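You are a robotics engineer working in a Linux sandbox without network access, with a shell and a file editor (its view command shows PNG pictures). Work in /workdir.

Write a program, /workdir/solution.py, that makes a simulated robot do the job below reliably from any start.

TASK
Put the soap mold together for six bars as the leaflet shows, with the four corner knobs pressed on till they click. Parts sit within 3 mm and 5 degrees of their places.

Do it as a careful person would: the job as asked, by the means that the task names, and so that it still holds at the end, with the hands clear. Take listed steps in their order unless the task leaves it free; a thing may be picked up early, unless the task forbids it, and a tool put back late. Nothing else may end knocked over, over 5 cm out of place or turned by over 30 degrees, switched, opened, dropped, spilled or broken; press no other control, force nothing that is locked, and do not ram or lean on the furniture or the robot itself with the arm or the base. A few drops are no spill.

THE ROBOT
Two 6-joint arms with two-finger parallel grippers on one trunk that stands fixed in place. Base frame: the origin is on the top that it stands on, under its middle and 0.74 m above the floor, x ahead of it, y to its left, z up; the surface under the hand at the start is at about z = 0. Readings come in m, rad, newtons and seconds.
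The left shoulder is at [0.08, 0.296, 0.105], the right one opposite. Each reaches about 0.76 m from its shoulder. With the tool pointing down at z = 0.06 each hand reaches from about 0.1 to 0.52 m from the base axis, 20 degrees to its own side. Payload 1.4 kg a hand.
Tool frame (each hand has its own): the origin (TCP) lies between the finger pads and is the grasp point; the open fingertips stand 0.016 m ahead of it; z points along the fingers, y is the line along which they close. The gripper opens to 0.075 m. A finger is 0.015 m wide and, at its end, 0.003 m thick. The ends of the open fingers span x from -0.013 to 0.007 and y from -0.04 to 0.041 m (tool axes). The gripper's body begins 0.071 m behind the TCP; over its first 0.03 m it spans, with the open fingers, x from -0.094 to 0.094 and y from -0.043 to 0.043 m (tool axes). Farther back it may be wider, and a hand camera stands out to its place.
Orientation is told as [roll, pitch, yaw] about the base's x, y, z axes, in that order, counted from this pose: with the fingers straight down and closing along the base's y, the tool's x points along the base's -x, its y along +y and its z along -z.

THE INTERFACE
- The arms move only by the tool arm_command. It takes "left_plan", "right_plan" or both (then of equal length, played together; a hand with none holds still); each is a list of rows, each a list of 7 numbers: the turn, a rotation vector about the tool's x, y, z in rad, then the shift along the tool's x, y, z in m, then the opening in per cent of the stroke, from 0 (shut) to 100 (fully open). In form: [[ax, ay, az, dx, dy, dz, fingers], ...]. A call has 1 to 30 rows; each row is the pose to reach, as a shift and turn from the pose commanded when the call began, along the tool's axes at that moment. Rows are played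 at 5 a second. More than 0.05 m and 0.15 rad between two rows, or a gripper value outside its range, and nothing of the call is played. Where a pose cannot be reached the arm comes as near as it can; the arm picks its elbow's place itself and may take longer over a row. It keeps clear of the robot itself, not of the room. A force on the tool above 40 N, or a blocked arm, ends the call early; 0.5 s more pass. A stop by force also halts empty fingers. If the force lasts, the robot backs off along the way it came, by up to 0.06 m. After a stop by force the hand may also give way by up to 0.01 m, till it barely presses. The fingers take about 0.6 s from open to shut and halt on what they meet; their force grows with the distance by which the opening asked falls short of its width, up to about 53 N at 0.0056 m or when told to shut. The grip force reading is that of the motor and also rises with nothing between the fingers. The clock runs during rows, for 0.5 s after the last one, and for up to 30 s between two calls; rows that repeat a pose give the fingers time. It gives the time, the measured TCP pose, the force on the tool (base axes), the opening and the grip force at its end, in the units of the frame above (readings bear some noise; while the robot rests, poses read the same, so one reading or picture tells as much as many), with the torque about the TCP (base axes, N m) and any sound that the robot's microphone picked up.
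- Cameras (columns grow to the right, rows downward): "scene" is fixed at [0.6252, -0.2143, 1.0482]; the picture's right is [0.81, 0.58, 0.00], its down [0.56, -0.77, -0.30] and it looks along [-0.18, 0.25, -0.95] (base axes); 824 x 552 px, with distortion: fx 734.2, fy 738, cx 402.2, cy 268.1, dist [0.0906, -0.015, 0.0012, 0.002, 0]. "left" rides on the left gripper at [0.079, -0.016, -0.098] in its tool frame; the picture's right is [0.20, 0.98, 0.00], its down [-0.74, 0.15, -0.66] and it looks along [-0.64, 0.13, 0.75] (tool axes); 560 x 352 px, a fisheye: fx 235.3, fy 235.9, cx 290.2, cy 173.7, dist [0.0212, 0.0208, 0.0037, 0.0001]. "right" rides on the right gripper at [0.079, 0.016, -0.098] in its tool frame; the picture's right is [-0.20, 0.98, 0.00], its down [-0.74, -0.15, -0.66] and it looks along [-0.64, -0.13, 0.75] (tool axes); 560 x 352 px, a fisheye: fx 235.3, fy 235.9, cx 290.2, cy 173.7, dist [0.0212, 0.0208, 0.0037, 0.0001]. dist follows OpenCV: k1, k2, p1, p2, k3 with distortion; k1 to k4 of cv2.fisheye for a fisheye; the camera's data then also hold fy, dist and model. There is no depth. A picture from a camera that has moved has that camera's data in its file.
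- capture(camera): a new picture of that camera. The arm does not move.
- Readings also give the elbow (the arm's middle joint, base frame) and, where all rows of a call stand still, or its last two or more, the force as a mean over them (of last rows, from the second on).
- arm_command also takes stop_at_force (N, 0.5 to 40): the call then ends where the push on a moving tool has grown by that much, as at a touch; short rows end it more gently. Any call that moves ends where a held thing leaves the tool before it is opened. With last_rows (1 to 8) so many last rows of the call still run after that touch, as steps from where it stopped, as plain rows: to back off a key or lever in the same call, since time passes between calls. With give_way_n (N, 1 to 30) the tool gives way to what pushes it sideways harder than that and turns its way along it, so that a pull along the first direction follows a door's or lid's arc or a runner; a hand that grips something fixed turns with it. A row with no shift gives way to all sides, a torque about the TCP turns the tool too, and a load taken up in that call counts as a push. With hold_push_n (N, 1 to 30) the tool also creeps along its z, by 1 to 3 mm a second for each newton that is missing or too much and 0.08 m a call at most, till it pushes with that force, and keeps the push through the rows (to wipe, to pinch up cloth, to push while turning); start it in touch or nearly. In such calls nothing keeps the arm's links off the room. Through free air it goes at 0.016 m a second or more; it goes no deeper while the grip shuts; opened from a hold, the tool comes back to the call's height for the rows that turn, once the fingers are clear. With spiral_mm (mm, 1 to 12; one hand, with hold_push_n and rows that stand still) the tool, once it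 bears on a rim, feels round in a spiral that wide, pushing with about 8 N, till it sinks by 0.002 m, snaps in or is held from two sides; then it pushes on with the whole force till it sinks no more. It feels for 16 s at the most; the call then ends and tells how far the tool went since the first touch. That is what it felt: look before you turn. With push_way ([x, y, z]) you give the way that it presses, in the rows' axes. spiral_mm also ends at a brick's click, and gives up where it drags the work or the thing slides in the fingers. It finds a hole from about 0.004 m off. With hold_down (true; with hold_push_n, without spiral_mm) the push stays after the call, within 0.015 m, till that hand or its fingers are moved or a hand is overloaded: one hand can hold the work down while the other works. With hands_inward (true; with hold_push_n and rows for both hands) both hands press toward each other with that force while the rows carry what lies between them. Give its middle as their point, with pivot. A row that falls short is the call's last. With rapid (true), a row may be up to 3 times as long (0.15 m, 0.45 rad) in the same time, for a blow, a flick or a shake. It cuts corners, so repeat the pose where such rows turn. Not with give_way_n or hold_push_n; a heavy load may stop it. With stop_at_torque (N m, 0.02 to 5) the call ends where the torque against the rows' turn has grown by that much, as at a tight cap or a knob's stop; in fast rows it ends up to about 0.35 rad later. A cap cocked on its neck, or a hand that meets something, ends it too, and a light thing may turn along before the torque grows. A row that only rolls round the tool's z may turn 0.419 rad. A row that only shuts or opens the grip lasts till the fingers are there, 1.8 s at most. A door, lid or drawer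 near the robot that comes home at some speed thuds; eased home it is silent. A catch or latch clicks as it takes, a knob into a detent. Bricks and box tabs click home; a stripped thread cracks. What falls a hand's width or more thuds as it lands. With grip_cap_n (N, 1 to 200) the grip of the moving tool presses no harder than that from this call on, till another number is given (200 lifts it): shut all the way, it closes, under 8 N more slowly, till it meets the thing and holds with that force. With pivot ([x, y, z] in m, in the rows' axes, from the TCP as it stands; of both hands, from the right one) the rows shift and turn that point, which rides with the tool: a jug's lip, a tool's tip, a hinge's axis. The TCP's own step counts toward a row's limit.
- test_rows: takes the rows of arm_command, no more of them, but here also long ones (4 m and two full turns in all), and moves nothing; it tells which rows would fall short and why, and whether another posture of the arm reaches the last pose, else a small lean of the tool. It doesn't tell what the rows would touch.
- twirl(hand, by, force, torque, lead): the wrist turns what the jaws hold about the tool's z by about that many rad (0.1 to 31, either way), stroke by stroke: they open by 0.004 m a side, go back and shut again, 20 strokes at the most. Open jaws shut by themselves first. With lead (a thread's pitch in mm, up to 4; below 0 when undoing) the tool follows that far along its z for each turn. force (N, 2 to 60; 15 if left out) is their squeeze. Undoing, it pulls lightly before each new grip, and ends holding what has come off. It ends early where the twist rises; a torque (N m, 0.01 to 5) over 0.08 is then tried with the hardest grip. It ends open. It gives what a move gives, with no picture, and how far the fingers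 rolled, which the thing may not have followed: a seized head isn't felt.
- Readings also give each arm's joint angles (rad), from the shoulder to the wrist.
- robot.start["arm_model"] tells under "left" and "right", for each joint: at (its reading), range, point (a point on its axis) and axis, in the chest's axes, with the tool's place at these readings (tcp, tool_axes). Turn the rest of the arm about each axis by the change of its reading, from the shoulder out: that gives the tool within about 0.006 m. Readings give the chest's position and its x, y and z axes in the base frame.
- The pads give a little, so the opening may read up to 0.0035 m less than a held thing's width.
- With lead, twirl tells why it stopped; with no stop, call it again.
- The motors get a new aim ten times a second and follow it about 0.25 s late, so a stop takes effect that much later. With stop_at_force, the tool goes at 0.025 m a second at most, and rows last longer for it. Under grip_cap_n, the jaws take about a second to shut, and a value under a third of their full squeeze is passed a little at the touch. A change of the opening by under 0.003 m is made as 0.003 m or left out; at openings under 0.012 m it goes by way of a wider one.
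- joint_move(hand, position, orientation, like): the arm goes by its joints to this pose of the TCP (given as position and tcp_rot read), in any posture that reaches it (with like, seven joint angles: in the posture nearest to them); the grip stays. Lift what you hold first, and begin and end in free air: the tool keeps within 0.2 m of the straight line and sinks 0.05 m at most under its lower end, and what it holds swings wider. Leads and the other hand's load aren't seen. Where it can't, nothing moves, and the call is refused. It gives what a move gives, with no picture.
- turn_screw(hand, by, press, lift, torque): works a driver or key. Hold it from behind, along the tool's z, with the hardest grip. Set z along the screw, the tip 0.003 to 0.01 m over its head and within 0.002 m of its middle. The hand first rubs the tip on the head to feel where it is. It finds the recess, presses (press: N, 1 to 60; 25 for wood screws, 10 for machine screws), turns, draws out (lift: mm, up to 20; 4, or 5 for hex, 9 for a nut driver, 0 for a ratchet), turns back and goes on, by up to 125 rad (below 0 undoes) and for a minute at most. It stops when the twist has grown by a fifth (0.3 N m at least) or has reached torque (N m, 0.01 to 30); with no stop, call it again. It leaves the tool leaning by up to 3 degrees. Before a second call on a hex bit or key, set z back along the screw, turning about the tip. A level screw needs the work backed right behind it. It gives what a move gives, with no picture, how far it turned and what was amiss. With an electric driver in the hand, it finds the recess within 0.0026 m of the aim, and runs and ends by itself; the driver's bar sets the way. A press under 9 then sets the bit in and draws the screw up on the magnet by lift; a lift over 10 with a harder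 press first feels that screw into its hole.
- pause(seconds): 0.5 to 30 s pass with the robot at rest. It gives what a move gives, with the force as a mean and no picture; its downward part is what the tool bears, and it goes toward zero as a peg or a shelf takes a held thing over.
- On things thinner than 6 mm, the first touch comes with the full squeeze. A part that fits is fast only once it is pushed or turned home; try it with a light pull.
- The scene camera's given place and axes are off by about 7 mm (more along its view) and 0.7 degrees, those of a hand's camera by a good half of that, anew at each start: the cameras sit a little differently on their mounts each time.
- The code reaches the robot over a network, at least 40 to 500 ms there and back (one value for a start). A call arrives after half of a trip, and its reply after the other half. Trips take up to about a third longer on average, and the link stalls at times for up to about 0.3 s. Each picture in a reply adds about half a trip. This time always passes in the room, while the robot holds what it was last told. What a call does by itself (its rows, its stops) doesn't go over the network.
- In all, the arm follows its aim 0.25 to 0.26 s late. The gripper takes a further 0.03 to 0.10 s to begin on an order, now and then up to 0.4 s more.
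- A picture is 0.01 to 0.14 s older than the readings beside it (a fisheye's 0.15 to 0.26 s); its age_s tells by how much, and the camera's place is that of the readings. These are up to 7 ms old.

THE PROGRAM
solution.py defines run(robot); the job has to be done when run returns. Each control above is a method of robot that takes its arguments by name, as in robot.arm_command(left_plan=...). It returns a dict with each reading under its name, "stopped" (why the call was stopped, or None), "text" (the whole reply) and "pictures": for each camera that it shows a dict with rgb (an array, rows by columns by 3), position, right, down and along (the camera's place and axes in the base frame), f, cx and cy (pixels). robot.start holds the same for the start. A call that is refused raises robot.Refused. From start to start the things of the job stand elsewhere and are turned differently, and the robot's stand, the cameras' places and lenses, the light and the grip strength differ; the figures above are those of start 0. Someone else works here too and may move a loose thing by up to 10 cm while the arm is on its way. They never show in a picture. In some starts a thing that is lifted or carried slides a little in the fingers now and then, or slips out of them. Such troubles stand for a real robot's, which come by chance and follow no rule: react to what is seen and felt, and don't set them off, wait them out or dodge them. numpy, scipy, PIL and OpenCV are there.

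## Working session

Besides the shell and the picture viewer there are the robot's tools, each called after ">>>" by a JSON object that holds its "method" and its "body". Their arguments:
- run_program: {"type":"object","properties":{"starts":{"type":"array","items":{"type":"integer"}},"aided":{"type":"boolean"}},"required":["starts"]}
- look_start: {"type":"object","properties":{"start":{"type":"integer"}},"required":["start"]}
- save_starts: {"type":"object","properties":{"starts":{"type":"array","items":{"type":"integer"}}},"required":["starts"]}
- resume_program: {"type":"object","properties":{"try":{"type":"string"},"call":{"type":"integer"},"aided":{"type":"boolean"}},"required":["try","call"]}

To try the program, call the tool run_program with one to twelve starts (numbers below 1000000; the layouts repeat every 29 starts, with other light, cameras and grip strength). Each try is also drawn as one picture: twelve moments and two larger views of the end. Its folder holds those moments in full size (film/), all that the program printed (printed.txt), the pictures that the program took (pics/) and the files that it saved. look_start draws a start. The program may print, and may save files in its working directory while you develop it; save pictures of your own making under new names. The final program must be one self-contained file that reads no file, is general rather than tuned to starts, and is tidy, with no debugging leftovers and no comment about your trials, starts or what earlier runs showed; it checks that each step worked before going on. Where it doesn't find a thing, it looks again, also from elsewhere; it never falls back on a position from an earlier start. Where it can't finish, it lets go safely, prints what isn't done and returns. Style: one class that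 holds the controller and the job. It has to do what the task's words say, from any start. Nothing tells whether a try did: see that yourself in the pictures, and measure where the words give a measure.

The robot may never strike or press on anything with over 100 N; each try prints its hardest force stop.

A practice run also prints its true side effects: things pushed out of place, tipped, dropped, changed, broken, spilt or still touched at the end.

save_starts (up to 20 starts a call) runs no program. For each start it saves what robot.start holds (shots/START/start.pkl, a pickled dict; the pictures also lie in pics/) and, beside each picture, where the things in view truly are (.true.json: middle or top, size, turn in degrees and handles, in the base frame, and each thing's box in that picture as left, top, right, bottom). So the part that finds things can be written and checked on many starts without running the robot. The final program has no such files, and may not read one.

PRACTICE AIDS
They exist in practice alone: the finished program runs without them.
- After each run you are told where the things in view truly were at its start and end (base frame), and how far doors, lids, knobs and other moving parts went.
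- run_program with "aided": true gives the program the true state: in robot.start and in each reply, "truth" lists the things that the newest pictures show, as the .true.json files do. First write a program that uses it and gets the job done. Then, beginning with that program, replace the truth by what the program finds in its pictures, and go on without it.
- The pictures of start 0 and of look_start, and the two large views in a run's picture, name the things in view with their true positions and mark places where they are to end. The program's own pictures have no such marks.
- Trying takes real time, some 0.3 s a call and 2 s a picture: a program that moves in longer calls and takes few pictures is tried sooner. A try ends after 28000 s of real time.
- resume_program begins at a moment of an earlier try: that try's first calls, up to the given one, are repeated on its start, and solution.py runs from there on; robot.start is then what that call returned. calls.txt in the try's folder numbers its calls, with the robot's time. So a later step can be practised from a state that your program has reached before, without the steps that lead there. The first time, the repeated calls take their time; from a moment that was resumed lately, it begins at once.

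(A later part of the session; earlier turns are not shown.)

```bash
cd /workdir; cat src/b_see.py
```

```text
# ---------------------------------------------------------------- the robot and its job

OPEN = 0.075
CELL = 0.005
FLAT = (0.05, 0.05)


class MoldAssembler:
    """Sees, moves and does the job. Frames are named: the hands, their cameras and the things."""

    def __init__(self, robot):
        self.robot, self.reading = robot, robot.start
        self.random = np.random.default_rng(0)
        self.state, self.cov, self.frames = np.zeros(0), np.zeros((0, 0)), {}
        self.joints, self.offsets, self.plays, self.seen_from = {}, {}, {}, {}
        self.command, self.opening, self.widths, self.trim, self.homes, self.adrift = {}, {}, {}, {}, {}, set()
        self.barred, self.mirages, self.spotted_from, self.heard = {hand: [] for hand in SIDE}, [], None, ''
        self.board_home, self.unchecked, self.orderly, self.tows, self.setbacks = None, None, None, 0, 0
        shots = robot.start['pictures']
        self.add('scene', None, camera_pose(shots['scene']), spread(0.6, (6, 6, 12)))
        for hand in SIDE:
            self.joints[hand] = self.seen_from[hand] = joints_for(hand, self.read_pose(hand))
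            self.offsets[hand], self.plays[hand] = self.allot(np.full(6, 2.2 * DEG)), self.allot(PLAY)
            self.add(hand, None, EYE, TOOL_PLAY)
            self.add(hand + ' camera', hand, inv(self.read_pose(hand)) @ camera_pose(shots[hand]),
                     spread(0.4, (2.5, 2.5, 4)))

    # ------------------------------------------------------------ what is known

    def allot(self, sigmas):
        """Adds unknowns to the filter and returns where they are."""
        start = len(self.state)
        self.state = np.r_[self.state, 0 * sigmas]
        self.cov = np.pad(self.cov, (0, len(sigmas)))
        self.cov[start:, start:] = np.diag(sigmas ** 2)
        return slice(start, len(self.state))

    def add(self, name, parent, pose, sigmas, shape=None):
        """Puts a frame at a pose in its parent, forgetting where it was."""
        if name not in self.frames:
            self.frames[name] = Data(slot=self.allot(sigmas), shape=shape)
        frame = self.frames[name]
        frame.parent, frame.rest, frame.shape = parent, pose, shape or frame.shape
        self.state[frame.slot] = self.cov[frame.slot] = self.cov[:, frame.slot] = 0
        self.doubt(name, sigmas)

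    def doubt(self, name, sigmas, axes=EYE):
        """Makes a frame's pose less sure: about its own axes, and along them or some others that are given in it."""
        slot, root = self.frames[name].slot, np.diag(sigmas)
        root[3:] = axes[:3, :3] @ root[3:]
        self.cov[slot, slot] += root @ root.T

    def fade(self, slot, sigmas, keep):
        """Lets an error that comes and goes be forgotten in part."""
        self.state[slot] *= keep
        self.cov[slot] *= keep
        self.cov[:, slot] *= keep
        self.cov[slot, slot] += np.diag(sigmas ** 2) * (1 - keep ** 2)

    def bias(self, hand):
        return self.state[self.offsets[hand]] + self.state[self.plays[hand]]

    def pose(self, name, within=None):
        return self.locate(name)[0] if within is None else inv(self.locate(within)[0]) @ self.locate(name)[0]

    def locate(self, name):
        """A frame's true pose, and the twist about the origin that each unknown gives it."""
        if name is None:
            return EYE, np.zeros((6, len(self.state)))
        frame = self.frames[name]
        pose, twists = self.locate(frame.parent)
        if name in SIDE:
            links = arm_frames(name, self.joints[name] + self.bias(name))
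            pose, axes = links[6], links[range(6), :3, AXES]
            twists[:, self.offsets[name]] = twists[:, self.plays[name]] = np.c_[axes, np.cross(links[:6, :3, 3], axes)].T
        pose = pose @ frame.rest @ from_vector(self.state[frame.slot])
        own = twists[:, frame.slot]
        own[:3, :3] = own[3:, 3:] = pose[:3, :3]
        own[3:, :3] = np.cross(pose[:3, 3], pose[:3, :3].T).T
        return pose, twists

    def things(self):
        return [name for name, frame in self.frames.items() if frame.shape and len(frame.shape.boxes)]

    def on(self, parent):
        return [name for name in self.things() if self.frames[name].parent == parent]

    def read_pose(self, hand):
        pose = shift(*self.reading[hand + '_position'])
        pose[:3, :3] = Rotation.from_euler('xyz', self.reading[hand + '_tcp_rot']).as_matrix()
        return pose @ DOWN

    def gap(self, hand):
        return self.reading[hand + '_finger_gap']

    # ------------------------------------------------------------ matching pictures

    def snap(self, camera):
        if camera in SIDE:
            keep = np.exp(-0.03 - norm(self.joints[camera] - self.seen_from[camera]) / 0.5)
            self.fade(self.plays[camera], PLAY, keep)
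            self.fade(self.frames[camera].slot, TOOL_PLAY, keep)
            self.seen_from[camera] = self.joints[camera]
        shot = self.robot.capture(camera=camera)['pictures'][camera]
        return develop(camera + ' camera' if camera in SIDE else camera, shot)

    def concealed(self, camera, points, owner=None):
        """Which points the things or the arms hide from a camera."""
        eye = self.pose(camera)[None, :3, 3]
        gone = np.zeros(len(points), bool)
        covers = [(name, self.frames[name].shape.boxes, 0.2 * MM) for name in self.things()
                  if name != owner or self.frames[name].shape.kind == 'solid']
        for hand in SIDE:
            if self.frames[camera].parent == hand:
                covers.append((hand, gripper_boxes(self.gap(hand) + 2 * MM), -1.5 * MM))
                continue
            middles, radii = arm_balls(hand, self.joints[hand] + self.bias(hand), self.gap(hand))
            rays, ends = points - eye, middles - eye
            share = np.clip(rays @ ends.T / (rays ** 2).sum(1)[:, None], 0, 1)
            gone |= (norm(share[..., None] * rays[:, None] - ends, axis=2) < radii + 8 * MM).any(1)
        for name, boxes, skin in covers:
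            back = inv(self.pose(name))
            gone[~gone] = hidden(carry(back, points[~gone]), carry(back, eye)[0], boxes, skin)
        return gone

    def outline(self, picture, name):
        """Edge points of a thing that should show in the picture, some pixels apart, with their steps."""
        shape, view = self.frames[name].shape, self.pose(name, picture.camera)
        points, steps = knob_outline(inv(view)[:3, 3]) if shape is KNOB else (shape.points, shape.steps)
        pixels = project(picture, carry(view, points))
        pitch = norm(project(picture, carry(view, points + steps)) - pixels, axis=1)
        keep = in_view(picture, pixels) & (np.arange(len(points)) * 0.618034 % 1 < pitch / (1.5 if shape is KNOB else 4))
        if len(shape.boxes):
            keep[keep] = ~self.concealed(picture.camera, carry(self.pose(name), points[keep]), name)
        return points[keep], steps[keep]

    def imaged(self, picture, name, points, steps):
        """Where edge points fall in the picture, their normals there, and how the unknowns move them in space."""
        (pose, twists), (camera, camera_twists) = self.locate(name), self.locate(picture.camera)
        view = inv(camera) @ pose
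        seen = carry(view, points)
        pixels = project(picture, seen)
        normals = (project(picture, carry(view, points + 0.1 * steps)) - pixels)[:, ::-1] * [-1, 1]
        twists = twists - camera_twists
        turns = camera[:3, :3].T @ twists[:3]
        moves = camera[:3, :3].T @ (twists[3:] + np.cross(twists[:3].T, camera[:3, 3]).T)
        return Data(seen=seen, pixels=pixels, normals=normals / (norm(normals, axis=1)[:, None] + 1e-12),
                    twists=np.r_[turns, moves])

    def guesses(self, picture, names):
        """States that lay the outlines near edges, evolved from all that the present doubt allows."""
        values, vectors = np.linalg.eigh(self.cov)
        root = vectors * np.sqrt(np.maximum(values, 0))
        seen, normals, motion = [], [], []
        for name in names:
            points, steps = self.outline(picture, name)
            some = self.random.permutation(len(points))[:max(60, 360 // len(names))]
            edge = self.imaged(picture, name, points[some], steps[some])
            twists = (edge.twists @ root).T
            seen.append(edge.seen)
            normals.append(edge.normals)
            motion.append(np.cross(twists[:, None, :3], edge.seen) + twists[:, None, 3:])
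        seen, normals, motion = np.concatenate(seen), np.concatenate(normals), np.concatenate(motion, 1)
        if len(seen) < 20:
            return []
        swing = (motion / norm(seen, axis=1)[:, None]).reshape(len(root), -1) * picture.lens['f'] / np.sqrt(len(seen))
        squares, basis = np.linalg.eigh(swing @ swing.T)
        if squares.max() < 1.5 ** 2:
            return []
        basis, sizes = basis[:, squares > 0.25], np.sqrt(squares[squares > 0.25])
        motion = np.float32(basis.T @ motion.reshape(len(root), -1))
        crowd = 1.3 * self.random.standard_normal((1500, len(sizes)))
        for level in np.round(np.linspace(np.clip(np.log(sizes.max() / 3.75) / np.log(1.5), 0, 4), 0, 3)):
            for _ in range(4):
                pixels = project(picture, np.float32(seen) + (np.float32(crowd) @ motion).reshape(len(crowd), -1, 3))
                merit = 120 * edge_odds(picture, 1.5 ** (level + 1), pixels, normals).mean(1) - (crowd ** 2).sum(1) / 2
                best = crowd[np.argsort(-merit)[:90]]
                a, b, c = best[self.random.integers(len(best), size=(3, 400))]
                crowd = np.r_[best, a + 0.5 * (b - c)]
        distinct = []
        for one in best:
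            if all(norm((one - other) * sizes) > 3 for other in distinct):
                distinct.append(one)
        return [self.state + root @ basis @ one for one in distinct[:3]]

    def refine(self, picture, names, start):
        """Pulls the outlines onto the picture's edges from a state. Leaves the filter as it was."""
        prior, self.state = self.state, start
        unit = np.eye(len(prior))
        for turn, reach in enumerate((4, 3, 3, 2, 2, 2)):
            if turn in (0, 3):
                outlines = {name: self.outline(picture, name) for name in names}
            fit = Data(information={}, quality={}, counts={}, score=0)
            pull = 0 * prior
            for name, (points, steps) in outlines.items():
                fit.counts[name], fit.quality[name] = len(points), 0
                if len(points) < 8:
                    continue
                edge = self.imaged(picture, name, points, steps)
                miss, clear = nearest_edges(picture, edge.pixels, edge.normals, reach)
                slopes = np.stack([((project(picture, edge.seen + step) - edge.pixels) * edge.normals).sum(1) / 1e-5
                                   for step in 1e-5 * np.eye(3)], 1)
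                slopes = np.c_[np.cross(edge.seen, slopes), slopes]
                weighted = slopes.T * clear / (1 + (miss / (0.35 * reach)) ** 2) / (0.5 * reach) ** 2
                fit.information[name] = edge.twists.T @ (weighted @ slopes) @ edge.twists
                pull += edge.twists.T @ (weighted @ miss)
                hits = np.sqrt(clear) * np.exp(-miss ** 2 / 1.6)
                fit.quality[name] = hits.mean()
                fit.score += 0.5 * (hits - 0.35).sum()
            information = sum(fit.information.values(), 0 * unit)
            gain = np.linalg.solve(information @ self.cov + unit, pull + information @ (self.state - prior))
            self.state = prior + self.cov @ gain
        fit.state, self.state = self.state, prior
        fit.score -= gain @ self.cov @ gain / 2
        return fit

    def match(self, picture, names):
        starts = [self.state] + self.guesses(picture, names)
        return max((self.refine(picture, names, start) for start in starts), key=lambda fit: fit.score)

    def learn(self, picture, names, fit=None):
        """Matches things in a picture, learns from those that fit and returns their names."""
        fit = fit or self.match(picture, names)
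        good = [name for name in names if fit.quality[name] > GOOD_FIT]
        if good and any(name not in good for name in fit.information):
            fit = self.refine(picture, good, fit.state)
        if good:
            information = sum(fit.information.values(), 0 * self.cov)
            cov = np.linalg.solve(self.cov @ information + np.eye(len(self.state)), self.cov)
            self.state, self.cov = fit.state, (cov + cov.T) / 2
        return good

    # ------------------------------------------------------------ searching the table

    def overhead(self, picture, cell=CELL):
        """Returns the table's grid and a function that lays a colour cue, as seen at some height, onto it."""
        grid = np.stack(np.meshgrid(np.arange(-0.1, 1.1, cell), np.arange(-0.5, 0.8, cell), indexing='ij'), -1)
        view = inv(self.pose(picture.camera))

        def lay(image, height):
            pixels = project(picture, carry(view, np.dstack([grid, np.full(grid.shape[:2], height)])))
            return sample(image, pixels), in_view(picture, pixels)

        colours, seen = lay(picture.smooth, 0)
        colours = colours[seen & (abs(grid - [0.45, 0]) < [0.35, 0.3]).all(2)]
        tint = colours[:, 0] / (colours[:, 2] + 1)
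        cues = colour_cues(picture.smooth, np.median(colours[tint < np.percentile(tint, 60)], 0))
        return grid, lambda cue, height: np.multiply(*lay(np.float32(cues[cue]), height))

    def candidates(self, picture, name, near=None):
        """The likeliest poses of a flat-standing thing, by its colours."""
        grid, lay = self.overhead(picture)
        layers = {key: lay(*key) for key in {patch[:2] for patch in PATTERNS[name]}}
        span = np.arange(-50, 51) * CELL
        best, best_yaw = np.full(grid.shape[:2], -9.), np.zeros(grid.shape[:2])
        for yaw in np.arange(0, 180 if name == 'base' else 360, 5) * DEG:
            u, v = np.add.outer(span * np.cos(yaw), span * np.sin(yaw)), np.add.outer(-span * np.sin(yaw), span * np.cos(yaw))
            kernels = dict.fromkeys(layers, 0)
            for cue, height, x, y, half_x, half_y, weight in PATTERNS[name]:
                patch = (abs(u - x) < half_x) & (abs(v - y) < half_y)
                kernels[cue, height] += weight * patch / patch.sum()
            votes = sum(cv2.filter2D(layers[key], -1, np.float32(kernels[key]), borderType=cv2.BORDER_CONSTANT)
                        for key in layers)
            if name == 'leaflet':
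                towards = self.pose(picture.camera)[:2, 3] - grid
                votes[towards @ [np.sin(yaw), -np.cos(yaw)] < 0.5 * norm(towards, axis=2)] = -9
            best, best_yaw = np.maximum(best, votes), np.where(votes > best, yaw, best_yaw)
        if near is not None:
            best[norm(grid - near, axis=2) > 0.2] = -9
        poses = []
        for _ in range(6 if name == 'leaflet' else 3):
            cell = np.unravel_index(best.argmax(), best.shape)
            poses.append(planar(*grid[cell], best_yaw[cell]))
            best[norm(grid - grid[cell], axis=2) < 0.03] = -9
        return poses

    def find(self, picture, name):
        """Searches a picture for the base, a board or the leaflet. Tells whether it is there."""
        before = self.pose(name) if name in self.things() else None
        poses = self.candidates(picture, name, None if before is None else before[:2, 3])
        loose = spread(FLAT + (4,), (30, 25, 0.2) if name == 'leaflet' else (6, 6, 0.2))
        if before is None:
            self.add(name, None, EYE, loose, SHAPES[name])
            for index, (kind, stand) in enumerate(STANDS.get(name, ())):
                self.add(f'{kind} {index}', name, stand, IN_CLIPS, PLATES[kind])
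        elif name != 'leaflet':
            period = np.pi if name == 'base' else np.pi / 2
            poses = [planar(*pose[:2, 3], yaw_of(before) + wrap(yaw_of(pose) - yaw_of(before), period))
                     for pose in poses]
        if before is None and name in STANDS:
            poses = [pose @ spin(Z, turn) for pose in poses for turn in (0, np.pi)]
        names, trials = self.family(name), []
        for pose in poses + ([] if before is None else [before]):
            self.add(name, None, pose, loose)
            trials.append((self.match(picture, names).score, pose))
        self.add(name, None, max(trials, key=lambda trial: trial[0])[1], loose)
        if name in self.learn(picture, names):
            return True
        if before is None:
            for part in names:
                self.frames[part].shape = None
        else:
            self.add(name, None, before, loose)
        return False

    def dark_spots(self, picture):
        """Where a picture shows spots of a knob's size that are darker than all around, the likeliest first."""
        cell, height = 2 * MM, 0.016
        grid, lay = self.overhead(picture, cell)
        dark, votes = lay('dark', height), 0
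        for angle in np.arange(16) * np.pi / 8:
            steps = np.outer([6 * MM, 10 * MM, 13 * MM, 22 * MM], [np.cos(angle), np.sin(angle)]) / cell
            *inside, outside = (np.roll(dark, step, (0, 1)) for step in np.int32(steps.round()))
            votes = votes + np.clip((np.max(inside, 0) + np.mean(inside, 0)) / 2 - outside, -0.2, 0.3) / 4.8
        votes = cv2.blur(votes, (3, 3)) - cv2.blur(lay('green', height) + lay('wood', height) ** 4 / 2, (9, 9))
        peaks = (votes == cv2.dilate(votes, np.ones((15, 15)))) & (votes > 0.6)
        places = np.c_[grid[peaks], np.full(peaks.sum(), height)]
        strayed = distance_to(SHAPES['short board'].boxes[:1], carry(inv(self.pose('short board')), places))
        places = places[np.argsort(np.clip(strayed - 0.03, 0, 0.4) / 2 - votes[peaks])]
        rays = self.pose(picture.camera)[:3, 3] - places
        return places[~self.concealed(picture.camera, places) & (self.room_at(places) > 0)
                      & (rays[:, Z] > 0.45 * norm(rays, axis=1))]

    def spot_knobs(self, picture):
        """Notes, roughly, where the loose knobs are."""
        names = [name for name in KNOBS if name not in self.frames or self.frames[name].parent is None]
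        for name in self.waiting('knob'):
            if name in names:
                self.frames[name].shape = None
        places = []
        for place in self.dark_spots(picture):
            if all(norm((place - other)[:2]) > 0.02 for other in places + self.mirages):
                places.append(place)
        for name, place in zip(names, places):
            self.add(name, None, shift(*place), spread(0, 4), KNOB)
        self.spotted_from = self.pose(picture.camera)[:3, 3]

    def knob_rests(self, place):
        """How a knob that was spotted at a place may lie: flat, on its side or leaning on a board's edge."""
        eye, rests = self.spotted_from, []
        board = min((self.pose(name) for name in STANDS), key=lambda pose: norm(pose[:3, 3] - place))
        local = carry(inv(board), place[None])[0, :2]
        beyond = abs(local) - SHAPES['short board'].boxes[0, 1, :2]
        for floor, possible in ((0, beyond.max() > 0), (BOARD_TOP, beyond.max() < 0.012)):
            if possible:
                rests += [(floor, 0, 0, (0.3, 0.3))] + [(floor, yaw, 88 * DEG, (8, 2)) for yaw in HEADINGS[:12:2]]
        for axis in (X, Y):
            if -0.008 < beyond[axis] < 0.025 and beyond.max() < 0.025:
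                outward = yaw_of(board) + axis * np.pi / 2 + np.pi * (local[axis] < 0)
                rests.append((0, outward, 32 * DEG, (4, 5)))
        for floor, yaw, tilt, doubt in rests:
            middle = eye + (place - eye) * (floor + knob_height(tilt) - eye[Z]) / (place - eye)[Z]
            yield shift(*middle) @ spin(Z, yaw) @ spin(Y, tilt), spread(doubt + (0,), 0)

    def hole_shows(self, picture, name):
        """Whether the face of a knob that is turned to the camera has the hole in its middle."""
        view = self.pose(name, picture.camera)
        radii, angles = np.meshgrid(np.array([1, 2, 3, 8, 10, 12]) * MM, HEADINGS)
        face = np.sign(inv(view)[Z, 3]) * KNOB_HALF
        points = np.dstack([radii * np.cos(angles), radii * np.sin(angles), 0 * radii + face])
        light = sample(picture.smooth, project(picture, carry(view, points))).mean(2)
        log('     face', round(np.percentile(light[:, :3], 30) / np.median(light[:, 3:]), 2), np.median(light[:, 3:]), (inv(view)[:3, 3] / norm(view[:3, 3])).round(2))
        return np.percentile(light[:, :3], 30) < 0.75 * np.median(light[:, 3:])

    def make_out(self, picture, name):
        """Finds how a loose knob lies from a hand's picture. Tells whether there is one."""
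        def suppose(pose, sigmas):
            self.add(name, None, pose, sigmas)
            self.doubt(name, spread(0, (doubt, doubt, 0.5)), inv(pose))

        trials, place, doubt = [], self.pose(name)[:3, 3], 4 if self.spotted_from[Z] > SHELF else 12
        for rest in self.knob_rests(place):
            suppose(*rest)
            trials.append((self.match(picture, [name]).score, rest))
        log('     rests', ' '.join(f'{np.arccos(rest[0][2, 2]) / DEG:.0f}/{rest[0][2, 3] / MM:.0f}:{score:.0f}' for score, rest in trials))
        suppose(*max(trials, key=lambda trial: trial[0])[1])
        return bool(self.learn(picture, [name]))


    # ------------------------------------------------------------ searching for a plate that got away

    def lose(self, name):
        """Forgets all about a part but where it was last."""
        self.add(name, None, self.pose(name), spread(0, 0))
        self.frames[name].shape = self.unchecked = None

    def unexplained(self, picture, wanted=True):
        """A copy of a picture in which only edges count that belong to no known thing."""
        free = np.ones(picture.size[::-1], np.uint8)
        hand = self.frames[picture.camera].parent
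        for name in self.things() + [f'{hand} fingers'] * bool(hand):
            edge = self.imaged(picture, name, *self.outline(picture, name))
            dashes = edge.pixels[:, None] + edge.normals[:, None, ::-1] * [[4, -4], [-4, 4]]
            cv2.polylines(free, np.int32(dashes.round()), False, 0, 3)
        return Data(**{**vars(picture), 'wanted': (free > 0) & wanted, 'gaps': None, 'odds': {}})

    def strew(self, pose, reach, count):
        """Random poses in which a plate may have come to rest round a pose, most of them flat or upright."""
        wild, normal = self.random.random(count), self.random.standard_normal((5, count))
        yaw = yaw_of(pose) + self.random.choice([0, np.pi], count) + 2 * normal[0] * wild * self.random.random(count)
        roll = self.random.choice([-np.pi / 2, 0, np.pi / 2], count) + 0.5 * normal[1] * self.random.random(count)
        x, y = (pose @ MIDDLE)[:2, 3:] + reach * wild * normal[2:4]
        poses = planar(x, y, yaw) @ spin(Y, 0.15 * normal[4]) @ spin(X, roll) @ inv(MIDDLE)
        lowest = carry(poses, mesh([-0.05, 0.05], [0], [0, WIDTH]))[..., Z].min(1)
        return shift(z=self.random.choice([3, 3, 12, 24, 40, 75], count) * MM - lowest) @ poses

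    def hunt(self, shape, pictures, poses):
        """Varies many poses of a plate till they fit the pictures. Returns the fittest, the best first."""
        def merits(poses):
            lowest = carry(poses, mesh([-shape.half, shape.half], [0], [0, WIDTH]))[..., Z].min(1)
            return 10 * np.minimum(lowest + 3 * MM, 0) - lowest + sum(
                plate_support(picture, shape, inv(self.pose(picture.camera)) @ poses, blur * coarse)
                for picture, coarse in zip(pictures, (1, 1.5)))

        for blur, keep, rounds in ((5, 800, 6), (3.4, 250, 12), (2.2, 100, 14)):
            poses = poses[np.argsort(-piecewise(merits, poses))[:keep]]
            for _ in range(rounds):
                tries = np.repeat(poses, 7, 0)
                sizes = self.random.random((len(tries), 1)) * (self.random.random((len(tries), 7)) < 0.6)
                steps = self.random.normal(0, np.r_[spread((7, 3, 3), 1.8), 0.007] * blur * sizes)
                steps[::7] = 0
                tries = self.along_sight(tries, steps[:, 6]) @ MIDDLE @ from_vector(steps[:, :6]) @ inv(MIDDLE)
                poses = tries[7 * np.arange(keep) + piecewise(merits, tries).reshape(keep, 7).argmax(1)]
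        return poses[np.argsort(-merits(poses))]

    def along_sight(self, poses, shares):
        """Poses moved away from the scene camera by shares of their distance."""
        return shift(*shares * (poses[:, :3, 3] - self.pose('scene')[:3, 3]).T) @ poses

    def settle(self, picture, name, poses):
        """Puts a plate where it best fits a picture: at one of the poses, in its clips, or in or over a seat."""
        shape, (board, stand), rests = PLATES[name[:-2]], clips_of(name), []
        for pose in poses:
            points = carry(pose, shape.inside)
            if (len(rests) < 6 and self.room_at(points, [name]).min() > -2.5 * MM and all(
                    abs(carry(other @ HALF_TURNS, shape.inside) - points).max((1, 2)).min() > 0.012 for other, _ in rests)):
                rests.append((pose, spread(3, 3)))
        rests.append((self.pose(board) @ stand, SLIPPED))
        for seat in self.free_seats(name[:-2]):
            seat = self.pose('base') @ seat
            rests += [(seat, spread(1, 1)), (seat @ shift(z=0.02), np.hypot(SLID, spread(2, 2)))]
        trials = []
        for rest in rests:
            self.add(name, None, *rest, shape)
            fit = self.match(picture, [name])
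            trials.append((fit.score - 0.1 * fit.counts[name], rest))
        self.add(name, None, *max(trials, key=lambda trial: trial[0])[1])
        return self.match(picture, [name])
```

```bash
cd /workdir; cat src/c_move.py
```

```text
    def family(self, name):
        return [part for part in [name] + self.on(name) if part in self.things() and part not in KNOBS]

    def in_sight(self, picture, groups):
        return [name for group in groups for name in self.family(group) if len(self.outline(picture, name)[0]) >= 25]

    def learn_around(self, picture, groups):
        names = self.in_sight(picture, groups)
        if names:
            self.learn(picture, names)

    def check_grip(self, picture, name):
        """Finds how a held part sits in the fingers: as it did, or after a small or a large slide."""
        cov, trials = self.cov, []
        order = [0, 2, 1, 3, 5, 4] if by_edges(self.pose(self.frames[name].parent, name)) else range(6)
        for sigmas, handicap in ((IN_HAND, 0), (SLIPPED, 5), (SLID, 7)):
            self.cov = cov.copy()
            self.doubt(name, sigmas[order])
            fit = self.match(picture, [name])
            trials.append((fit.score - handicap, self.cov, fit))
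        if max(trial[0] for trial in trials) > trials[0][0]: log('     slip', [round(trial[0], 1) for trial in trials], (max(trials, key=lambda trial: trial[0])[2].state[self.frames[name].slot] / spread(1, 1)).round(1))
        _, self.cov, fit = max(trials, key=lambda trial: trial[0])
        if not self.learn(picture, [name], fit):
            raise RuntimeError(f'the {name} is not in the fingers as expected')

    def look(self, hand, target, wide=False):
        """Takes a picture with a hand's camera and matches what the hand holds, a thing and its neighbours."""
        def named(groups):
            return list(dict.fromkeys([target] + self.in_sight(picture, groups)))

        picture, group = self.snap(hand), self.frames[target].parent or target
        for name in self.in_sight(picture, self.on(hand)):
            self.check_grip(picture, name)
        names = named([group, 'base', *STANDS] if wide else [group])
        for name in names:
            self.doubt(name, CREEP)
        fit = self.match(picture, names)
        if fit.quality[target] < GOOD_FIT:
            self.doubt(group, spread(FLAT + (4,), (12, 12, 0)))
            self.doubt(target, 2 * IN_CLIPS)
            self.fade(self.plays[hand], 2 * PLAY, 0.5)
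            names = named([group, 'base', *STANDS])
            fit = self.match(picture, names)
        if fit.quality[target] < GOOD_FIT:
            if target[:-2] in PLATES and group not in SIDE:
                self.lose(target)
            raise RuntimeError(f'the {target} is not where it was expected')
        self.learn(picture, names, fit)
        return picture

    def survey(self):
        """Parks both arms and finds the things again: in the scene picture, else from the hands."""
        for hand in SIDE:
            self.park(hand)
        picture = self.snap('scene')
        for name in [name for name in SHAPES if not self.refind(picture, name)]:
            if not any(self.find(view, name) for view in self.lookouts()):
                raise RuntimeError(f'the {name} cannot be found')
        plates = {name: frame for name, frame in self.frames.items() if name[:-2] in PLATES}
        if all(frame.parent in SHAPES for frame in plates.values()):
            self.orderly = picture
        self.spot_knobs(picture)
        for name in [name for name, frame in plates.items() if not frame.shape]:
            self.find_plate(picture, name)

    def refind(self, picture, name):
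        if name in self.things():
            self.doubt(name, spread(FLAT + (1,), (3, 3, 0)))
            for part in self.on(name) if name in STANDS else ():
                self.doubt(part, spread((1.5, 0, 0.3), (4, 0.5, 0)))
            fit = self.match(picture, self.family(name))
            if fit.quality[name] > 0.65:
                return bool(self.learn(picture, self.family(name), fit))
        return self.find(picture, name)

    def views_of(self, place, distance, gap):
        """The hands and tool poses, with merits, that look at a place from a distance."""
        headings, tilts = mesh(HEADINGS, KNOB_TILTS[:-2]).T
        tools, views = backed(pinching(place, headings, tilts), distance), []
        for hand in [hand for hand in SIDE if not self.on(hand)]:
            joints = joints_for(hand, tools)
            merits = np.minimum(self.ease(hand, tools), 8 * self.clearance(hand, joints, gap).clip(-1, 0.03))
            views += [(merit - 0.02 * abs(turn) - 0.05 * abs(tilt - 20 * DEG), hand, tool)
                      for merit, turn, tilt, tool in zip(merits, joints[:, 5], tilts, tools) if merit > 0]
        return views

    def view(self, hand, tool, gap):
        """A picture from a tool pose, with the base and the boards in it matched."""
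        self.opening[hand] = 100 * gap / OPEN
        self.travel(hand, tool)
        picture = self.snap(hand)
        self.learn_around(picture, ['base', *STANDS])
        return picture

    def find_plate(self, scene, name):
        """Searches for a lost plate where the scene has changed, then makes sure from close by how it lies."""
        shape, last = PLATES[name[:-2]], self.pose(name)
        news = self.unexplained(scene, changed(scene, self.orderly))
        poses = self.hunt(shape, [news], self.strew(last, 0.08 + 0.02 * self.setbacks, 30000))
        self.settle(scene, name, poses)
        likely = self.pose(name)
        self.add(name, None, last, spread(0, 0))
        self.frames[name].shape = None
        for _, hand, tool in self.ranked(self.views_of((likely @ MIDDLE)[:3, 3], 0.12, OPEN))[:1]:
            picture, poses = self.view(hand, tool, OPEN), np.repeat(poses, 30, 0)
            poses = np.r_[self.along_sight(poses, self.random.normal(0, 0.025, len(poses))), self.strew(likely, 0.04, 15000)]
            fit = self.settle(picture, name, [last, *self.hunt(shape, [news, self.unexplained(picture)], poses)])
            log('   found', name, round(fit.quality[name], 2), fit.counts[name], (likely @ MIDDLE)[:3, 3], (self.pose(name) @ MIDDLE)[:3, 3], round(np.arccos(self.pose(name)[2, 2].clip(-1, 1)) / DEG))
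            if fit.quality[name] > 0.6 and fit.counts[name] > 30:
                self.learn(picture, [name], fit)
                return self.assign(name)
        self.add(name, None, last, spread(0, 0))
        self.frames[name].shape = None
        raise RuntimeError(f'the {name} cannot be found')

    def assign(self, name):
        """Counts a plate that was found in its clips or home in a seat to its board or to the mold."""
        board, stand = clips_of(name)
        homes = [('base', seat, spread(2, (3, 3, 2.5))) for seat in self.free_seats(name[:-2])]
        for (host, home, limits), turn in product(homes + [(board, stand, spread((6, 2, 4), (20, 4, 3)))], HALF_TURNS):
            off = to_vector(inv(home) @ self.pose(name, host) @ turn)
            if (abs(off) < limits).all():
                return self.add(name, host, home @ shift(off[3] * (host == board)), IN_CLIPS)

    def lookouts(self):
        """Pictures of the table that the free hands take from above it, one place after another."""
        posture, headings = (PEERING, (-35, -70, 0, 35)) if 'leaflet' in self.things() else (FOLDED, (-35, -70))
        for hand, heading in product(SIDE, headings):
            joints = np.r_[SIDE[hand] * heading * DEG, posture]
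            if self.on(hand) or self.clearance(hand, joints, OPEN) < 0.015:
                continue
            self.opening[hand] = 100
            self.park(OTHER[hand])
            self.travel_to_joints(hand, joints + self.bias(hand))
            picture = self.snap(hand)
            self.learn_around(picture, [name for name in SHAPES if name in self.things()])
            yield picture

    # ------------------------------------------------------------ keeping clear

    def ease(self, hand, poses):
        """How far an arm is from its limits, and from postures that it was not let into, at some true tool poses."""
        joints = joints_for(hand, poses) - self.bias(hand)
        return np.min([slack(joints)] + [2 * abs(joints - barred).max(-1) - 0.4 for barred in self.barred[hand]], 0)

    def room_at(self, points, ignore=()):
        """Distance from points to the nearest thing or foot of the robot, as far as it is under 10 cm."""
        room = np.min([distance_to_rod(points, foot, foot + [0, 0, 0.05]) for foot in FEET], 0) - 0.055
        for name in self.things():
            if name not in ignore:
                boxes, local = self.frames[name].shape.boxes, carry(inv(self.pose(name)), points)
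                gaps = distance_to(np.array([[boxes[:, 0].min(0), boxes[:, 1].max(0)]]), local)
                gaps[gaps < 0.1] = distance_to(boxes, local[gaps < 0.1])
                room = np.minimum(room, gaps)
        return room

    def room_left(self, points):
        """Distance from points to the table, the shelf over it and the wall that the leaflet stands at."""
        room = np.minimum(points[..., Z], SHELF - points[..., Z])
        if 'leaflet' in self.things():
            leaflet = self.pose('leaflet')
            room = np.minimum(room, 0.085 - (points - leaflet[:3, 3]) @ leaflet[:3, Y].round())
        return room

    def leeway(self, hand, readings, gap, other=None):
        """How far an arm is from being stopped for the robot's body or the other arm, parked or at given readings."""
        middles, radii = arm_balls(hand, readings, gap)
        others, other_radii = arm_balls(OTHER[hand], self.homes[OTHER[hand]] if other is None else other, OPEN)
        margins = np.where(other_radii > 0.03, 0.043, 0.012)
        room = (norm(middles[..., None, :] - others, axis=-1) - other_radii - margins).min(-1)
        for start, end, radius in BODY:
            room[..., :-2] = np.minimum(room, distance_to_rod(middles, start, end) - radius)[..., :-2]
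        return (room - radii).min(-1)

    def clearance(self, hand, joints, gap=None, ignore=(), other=None):
        """How far an arm and its load are from everything else at each of some true joint angles."""
        gap = self.gap(hand) if gap is None else gap
        middles, radii = arm_balls(hand, joints, gap)
        tool = arm_frames(hand, joints)[..., 6, :, :]
        for name in set(self.on(hand)) - set(ignore):
            boxes = self.frames[name].shape.boxes
            (x0, y0, z0), (x1, y1, z1) = boxes[:, 0].min(0), boxes[:, 1].max(0)
            hull = np.array(list(product(np.linspace(x0, x1, 9), (y0, y1), (z0, z1))))
            middles = np.concatenate([middles, carry(tool @ self.pose(name, hand), hull)], -2)
            radii = np.r_[radii, np.zeros(len(hull))]
        room = np.minimum(self.room_at(middles, [*ignore, *self.on(hand)]), self.room_left(middles))
        return np.minimum((room - radii).min(-1), self.leeway(hand, joints - self.bias(hand), gap, other))

    def route(self, hand, start, end):
        """A way through joint space that keeps clear: direct, over random via points, or over the best ones varied."""
        def dense(vias, step):
            corners = [start, *vias, end]
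            legs = [np.linspace(a, b, int(abs((b - a) * [2, 2, 1.5, 1, 1, 1]).max() / step) + 2)
                    for a, b in zip(corners, corners[1:])]
            return np.concatenate([legs[0]] + [leg[1:] for leg in legs[1:]])

        def lacks(way, margins):
            """For each margin, how much room and slack the way lacks. Near its ends it needs less."""
            places = arm_frames(hand, way)[:, 6, :3, 3]
            near_ends = (at_ends - 2 * MM + 0.1 * norm(places[:, None] - places[[0, -1]], axis=2)).min(1)
            room = np.minimum.outer(margins, near_ends) - self.clearance(hand, way, other=other)
            return np.maximum(room, 0).sum(1) + 0.1 * np.maximum(least_slack - slack(way - self.bias(hand)), 0).sum()

        def lifted(joints, bold):
            pose = arm_frames(hand, joints)[6]
            inward = (root_of(hand) - pose[:3, 3]) * [1, 1, 0] * self.random.uniform(-0.3 * bold, 0.3)
            pose = shift(*inward + [0, 0, self.random.uniform(0.01, 0.04 + 0.15 * bold)]) @ pose
            return joints_for(hand, pose) + np.eye(6)[0] * self.random.normal(0, 0.5 * bold)

        ends, other, best = np.array([start, end]), self.joints[OTHER[hand]], (np.inf, [])
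        at_ends = self.clearance(hand, ends, other=other)
        least_slack = min(0.05, slack(ends - self.bias(hand)).min() - 0.01)
        for bold in np.linspace(0, 1, 1200):
            if bold < 0.1 or self.random.random() < 0.3:
                vias = [lifted(start, bold), lifted(end, bold)]
                vias.insert(1, np.mean(vias, 0) + bold * self.random.normal([0, -0.2, 0, 0, 0, 0], 0.4))
                vias = [via for via in vias if bold and self.random.random() < 0.6]
            else:
                vias = list(best[1])
                index = self.random.integers(len(vias) + 1)
                if len(vias) < 4 and (index == len(vias) or self.random.random() < 0.2):
                    vias.insert(index, np.average([start, *vias, end][index:index + 2], 0, self.random.random(2)))
                index = min(index, len(vias) - 1)
                vias[index] = vias[index] + self.random.normal(0, self.random.uniform(0.02, 0.25), 6)
            margins = np.array([0.025 - 0.015 * bold, 0.025])
            lack = lacks(dense(vias, 0.24), margins) * 4
            if lack[0] == 0 or lack[1] < best[0]:
                lack = lacks(dense(vias, 0.06), margins)
            if lack[0] == 0:
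                return dense(vias, 0.06)
            best = min(best, (lack[1], vias), key=lambda trial: trial[0])
        raise RuntimeError(f'the {hand} arm finds no clear way')

    # ------------------------------------------------------------ moving

    def note(self, reply):
        self.reading = reply
        self.heard += ' '.join(line for line in reply['text'].splitlines() if line.startswith('heard'))
        self.joints = {hand: joints_for(hand, self.read_pose(hand)) for hand in SIDE}

    def send(self, hand, poses, **options):
        """Commands tool poses, one a row, in the robot's own uncorrected terms."""
        for first in range(0, len(poses), 30):
            part = poses[first:first + 30]
            rows = np.c_[to_vector(inv(self.command[hand]) @ part), np.full(len(part), self.opening[hand])]
            self.note(self.robot.arm_command(**{hand + '_plan': rows.tolist()}, **options))
            self.command[hand] = part[-1]
            stopped, refused = self.reading['stopped'], 'would meet' in self.reading['text']
            if stopped or refused or 'out of reach' in self.reading['text']:
                self.command[hand], self.trim[hand] = self.read_pose(hand), np.zeros(6)
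                self.adrift.add(hand)
                if stopped or norm((self.command[hand] - part[-1])[:3, 3]) > 0.015:
                    self.barred[hand] += [joints_for(hand, poses[-1])] * refused
                    raise RuntimeError(f"the {hand} arm was stopped: {stopped or 'it cannot go there'}")

    def synchronise(self, hand):
        """In free air, makes the commanded pose a known one, with the elbow well bent the usual way."""
        joints = self.joints[hand] + max(0.8 - self.joints[hand][2], 0) * np.array([0, -0.6, 1, -0.5, 0, 0])
        joints = np.clip(joints, LOWEST + 0.02, HIGHEST - 0.02)
        pose, (q1, q2, q3, q4, q5, q6), side = arm_frames(hand, joints)[6], joints.tolist(), -SIDE[hand]
        self.note(self.robot.joint_move(
            hand=hand, position=pose[:3, 3].tolist(), like=[side * q1, q2, 0, q3, q4, side * q5 + np.pi / 2, side * q6],
            orientation=Rotation.from_matrix((pose @ DOWN)[:3, :3]).as_euler('xyz').tolist()))
        self.command[hand] = pose
        self.adrift.discard(hand)

    def aim(self, hand, poses):
        """The joint readings at which the tool truly has these poses."""
        return joints_for(hand, poses @ inv(from_vector(self.state[self.frames[hand].slot]))) - self.bias(hand)

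    def follow(self, hand, joints, step=0.03, rest=1):
        """Commands a way of joint readings in rows of about the given length, then rests for some rows."""
        poses = np.r_[self.command[hand][None], arm_frames(hand, np.clip(joints, LOWEST, HIGHEST))[:, 6]]
        rows = []
        for start, end in zip(poses, poses[1:]):
            move = to_vector(inv(start) @ end)
            count = int(max(norm(move[:3]) / 4, norm(move[3:])) / step) + 1
            rows.extend(between(start, end, np.arange(1, count + 1) / count))
        self.send(hand, np.array(rows + rows[-1:] * rest))

    def travel_to_joints(self, hand, end):
        if hand in self.adrift:
            self.synchronise(hand)
        way = self.route(hand, self.joints[hand] + self.bias(hand), end)
        self.trim[hand] = np.zeros(6)
        self.follow(hand, np.r_[way[2:-1:2], way[-1:]] - self.bias(hand), rest=2)

    def travel(self, hand, goal, alone=True):
        """Brings a tool to a true pose by a clear way, as a rule with the other arm parked."""
        if alone:
            self.park(OTHER[hand])
        end = self.aim(hand, goal) + self.bias(hand)
        if self.ease(hand, goal) < 0 or self.clearance(hand, end, self.opening[hand] * OPEN / 100) < -2 * MM:
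            raise RuntimeError(f'the {hand} hand cannot reach its goal')
        self.travel_to_joints(hand, end)
        if norm((self.pose(hand) - goal)[:3, 3]) > 0.02:
            self.adrift.add(hand)
            raise RuntimeError(f'the {hand} hand has not arrived')

    def park(self, hand):
        if abs(self.joints[hand] - self.homes[hand]).max() > 0.1:
            self.travel_to_joints(hand, self.homes[hand] + self.bias(hand))

    def glide(self, hand, goal, step=0.008):
        """Moves a tool straight to a true pose."""
        self.follow(hand, self.aim(hand, goal[None]) + self.trim[hand], step)

    def steer(self, hand, goal):
        """Glides to a true pose and learns what the joints' friction takes away. Returns the distance left."""
        self.glide(hand, goal)
        self.trim[hand] = np.clip(self.trim[hand] + 0.8 * (self.aim(hand, goal) - self.joints[hand]), -0.02, 0.02)
        return norm((self.pose(hand) - goal)[:3, 3])

    def relax(self, hand):
        """Commands the pose that the hand has, so that it stops pushing."""
        self.trim[hand] = np.zeros(6)
        self.follow(hand, self.joints[hand][None], 0.008)

    def rise(self, hand, height, step=0.012):
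        """Moves a tool straight up, and back towards the shoulder as far as its reach demands."""
        pose = self.pose(hand)
        inward = (root_of(hand) - pose[:3, 3]) * [1, 1, 0]
        goals = shift(*(np.outer(np.linspace(0, 0.2, 21), inward) + [0, 0, height]).T) @ pose
        self.glide(hand, goals[np.argmax(self.ease(hand, goals) > min(0.05, self.ease(hand, pose)))], step)

    def set_gap(self, hand, gap):
        self.opening[hand] = 100 * gap / OPEN
        self.send(hand, np.tile(self.command[hand], (4, 1, 1)))

    def prepare(self):
        """Calibrates the hand cameras by the open fingers and folds both arms up, away from the table."""
        for hand in SIDE:
            self.opening[hand], self.trim[hand] = 100, np.zeros(6)
            self.homes[hand] = np.r_[self.joints[hand][0], FOLDED]
            self.synchronise(hand)
            self.follow(hand, np.linspace(self.joints[hand], self.homes[hand], 10)[1:])
            self.add(hand + ' fingers', hand, EYE, spread(0, 0.1), finger_shape(hand))
            self.learn(self.snap(hand), [hand + ' fingers'])
```

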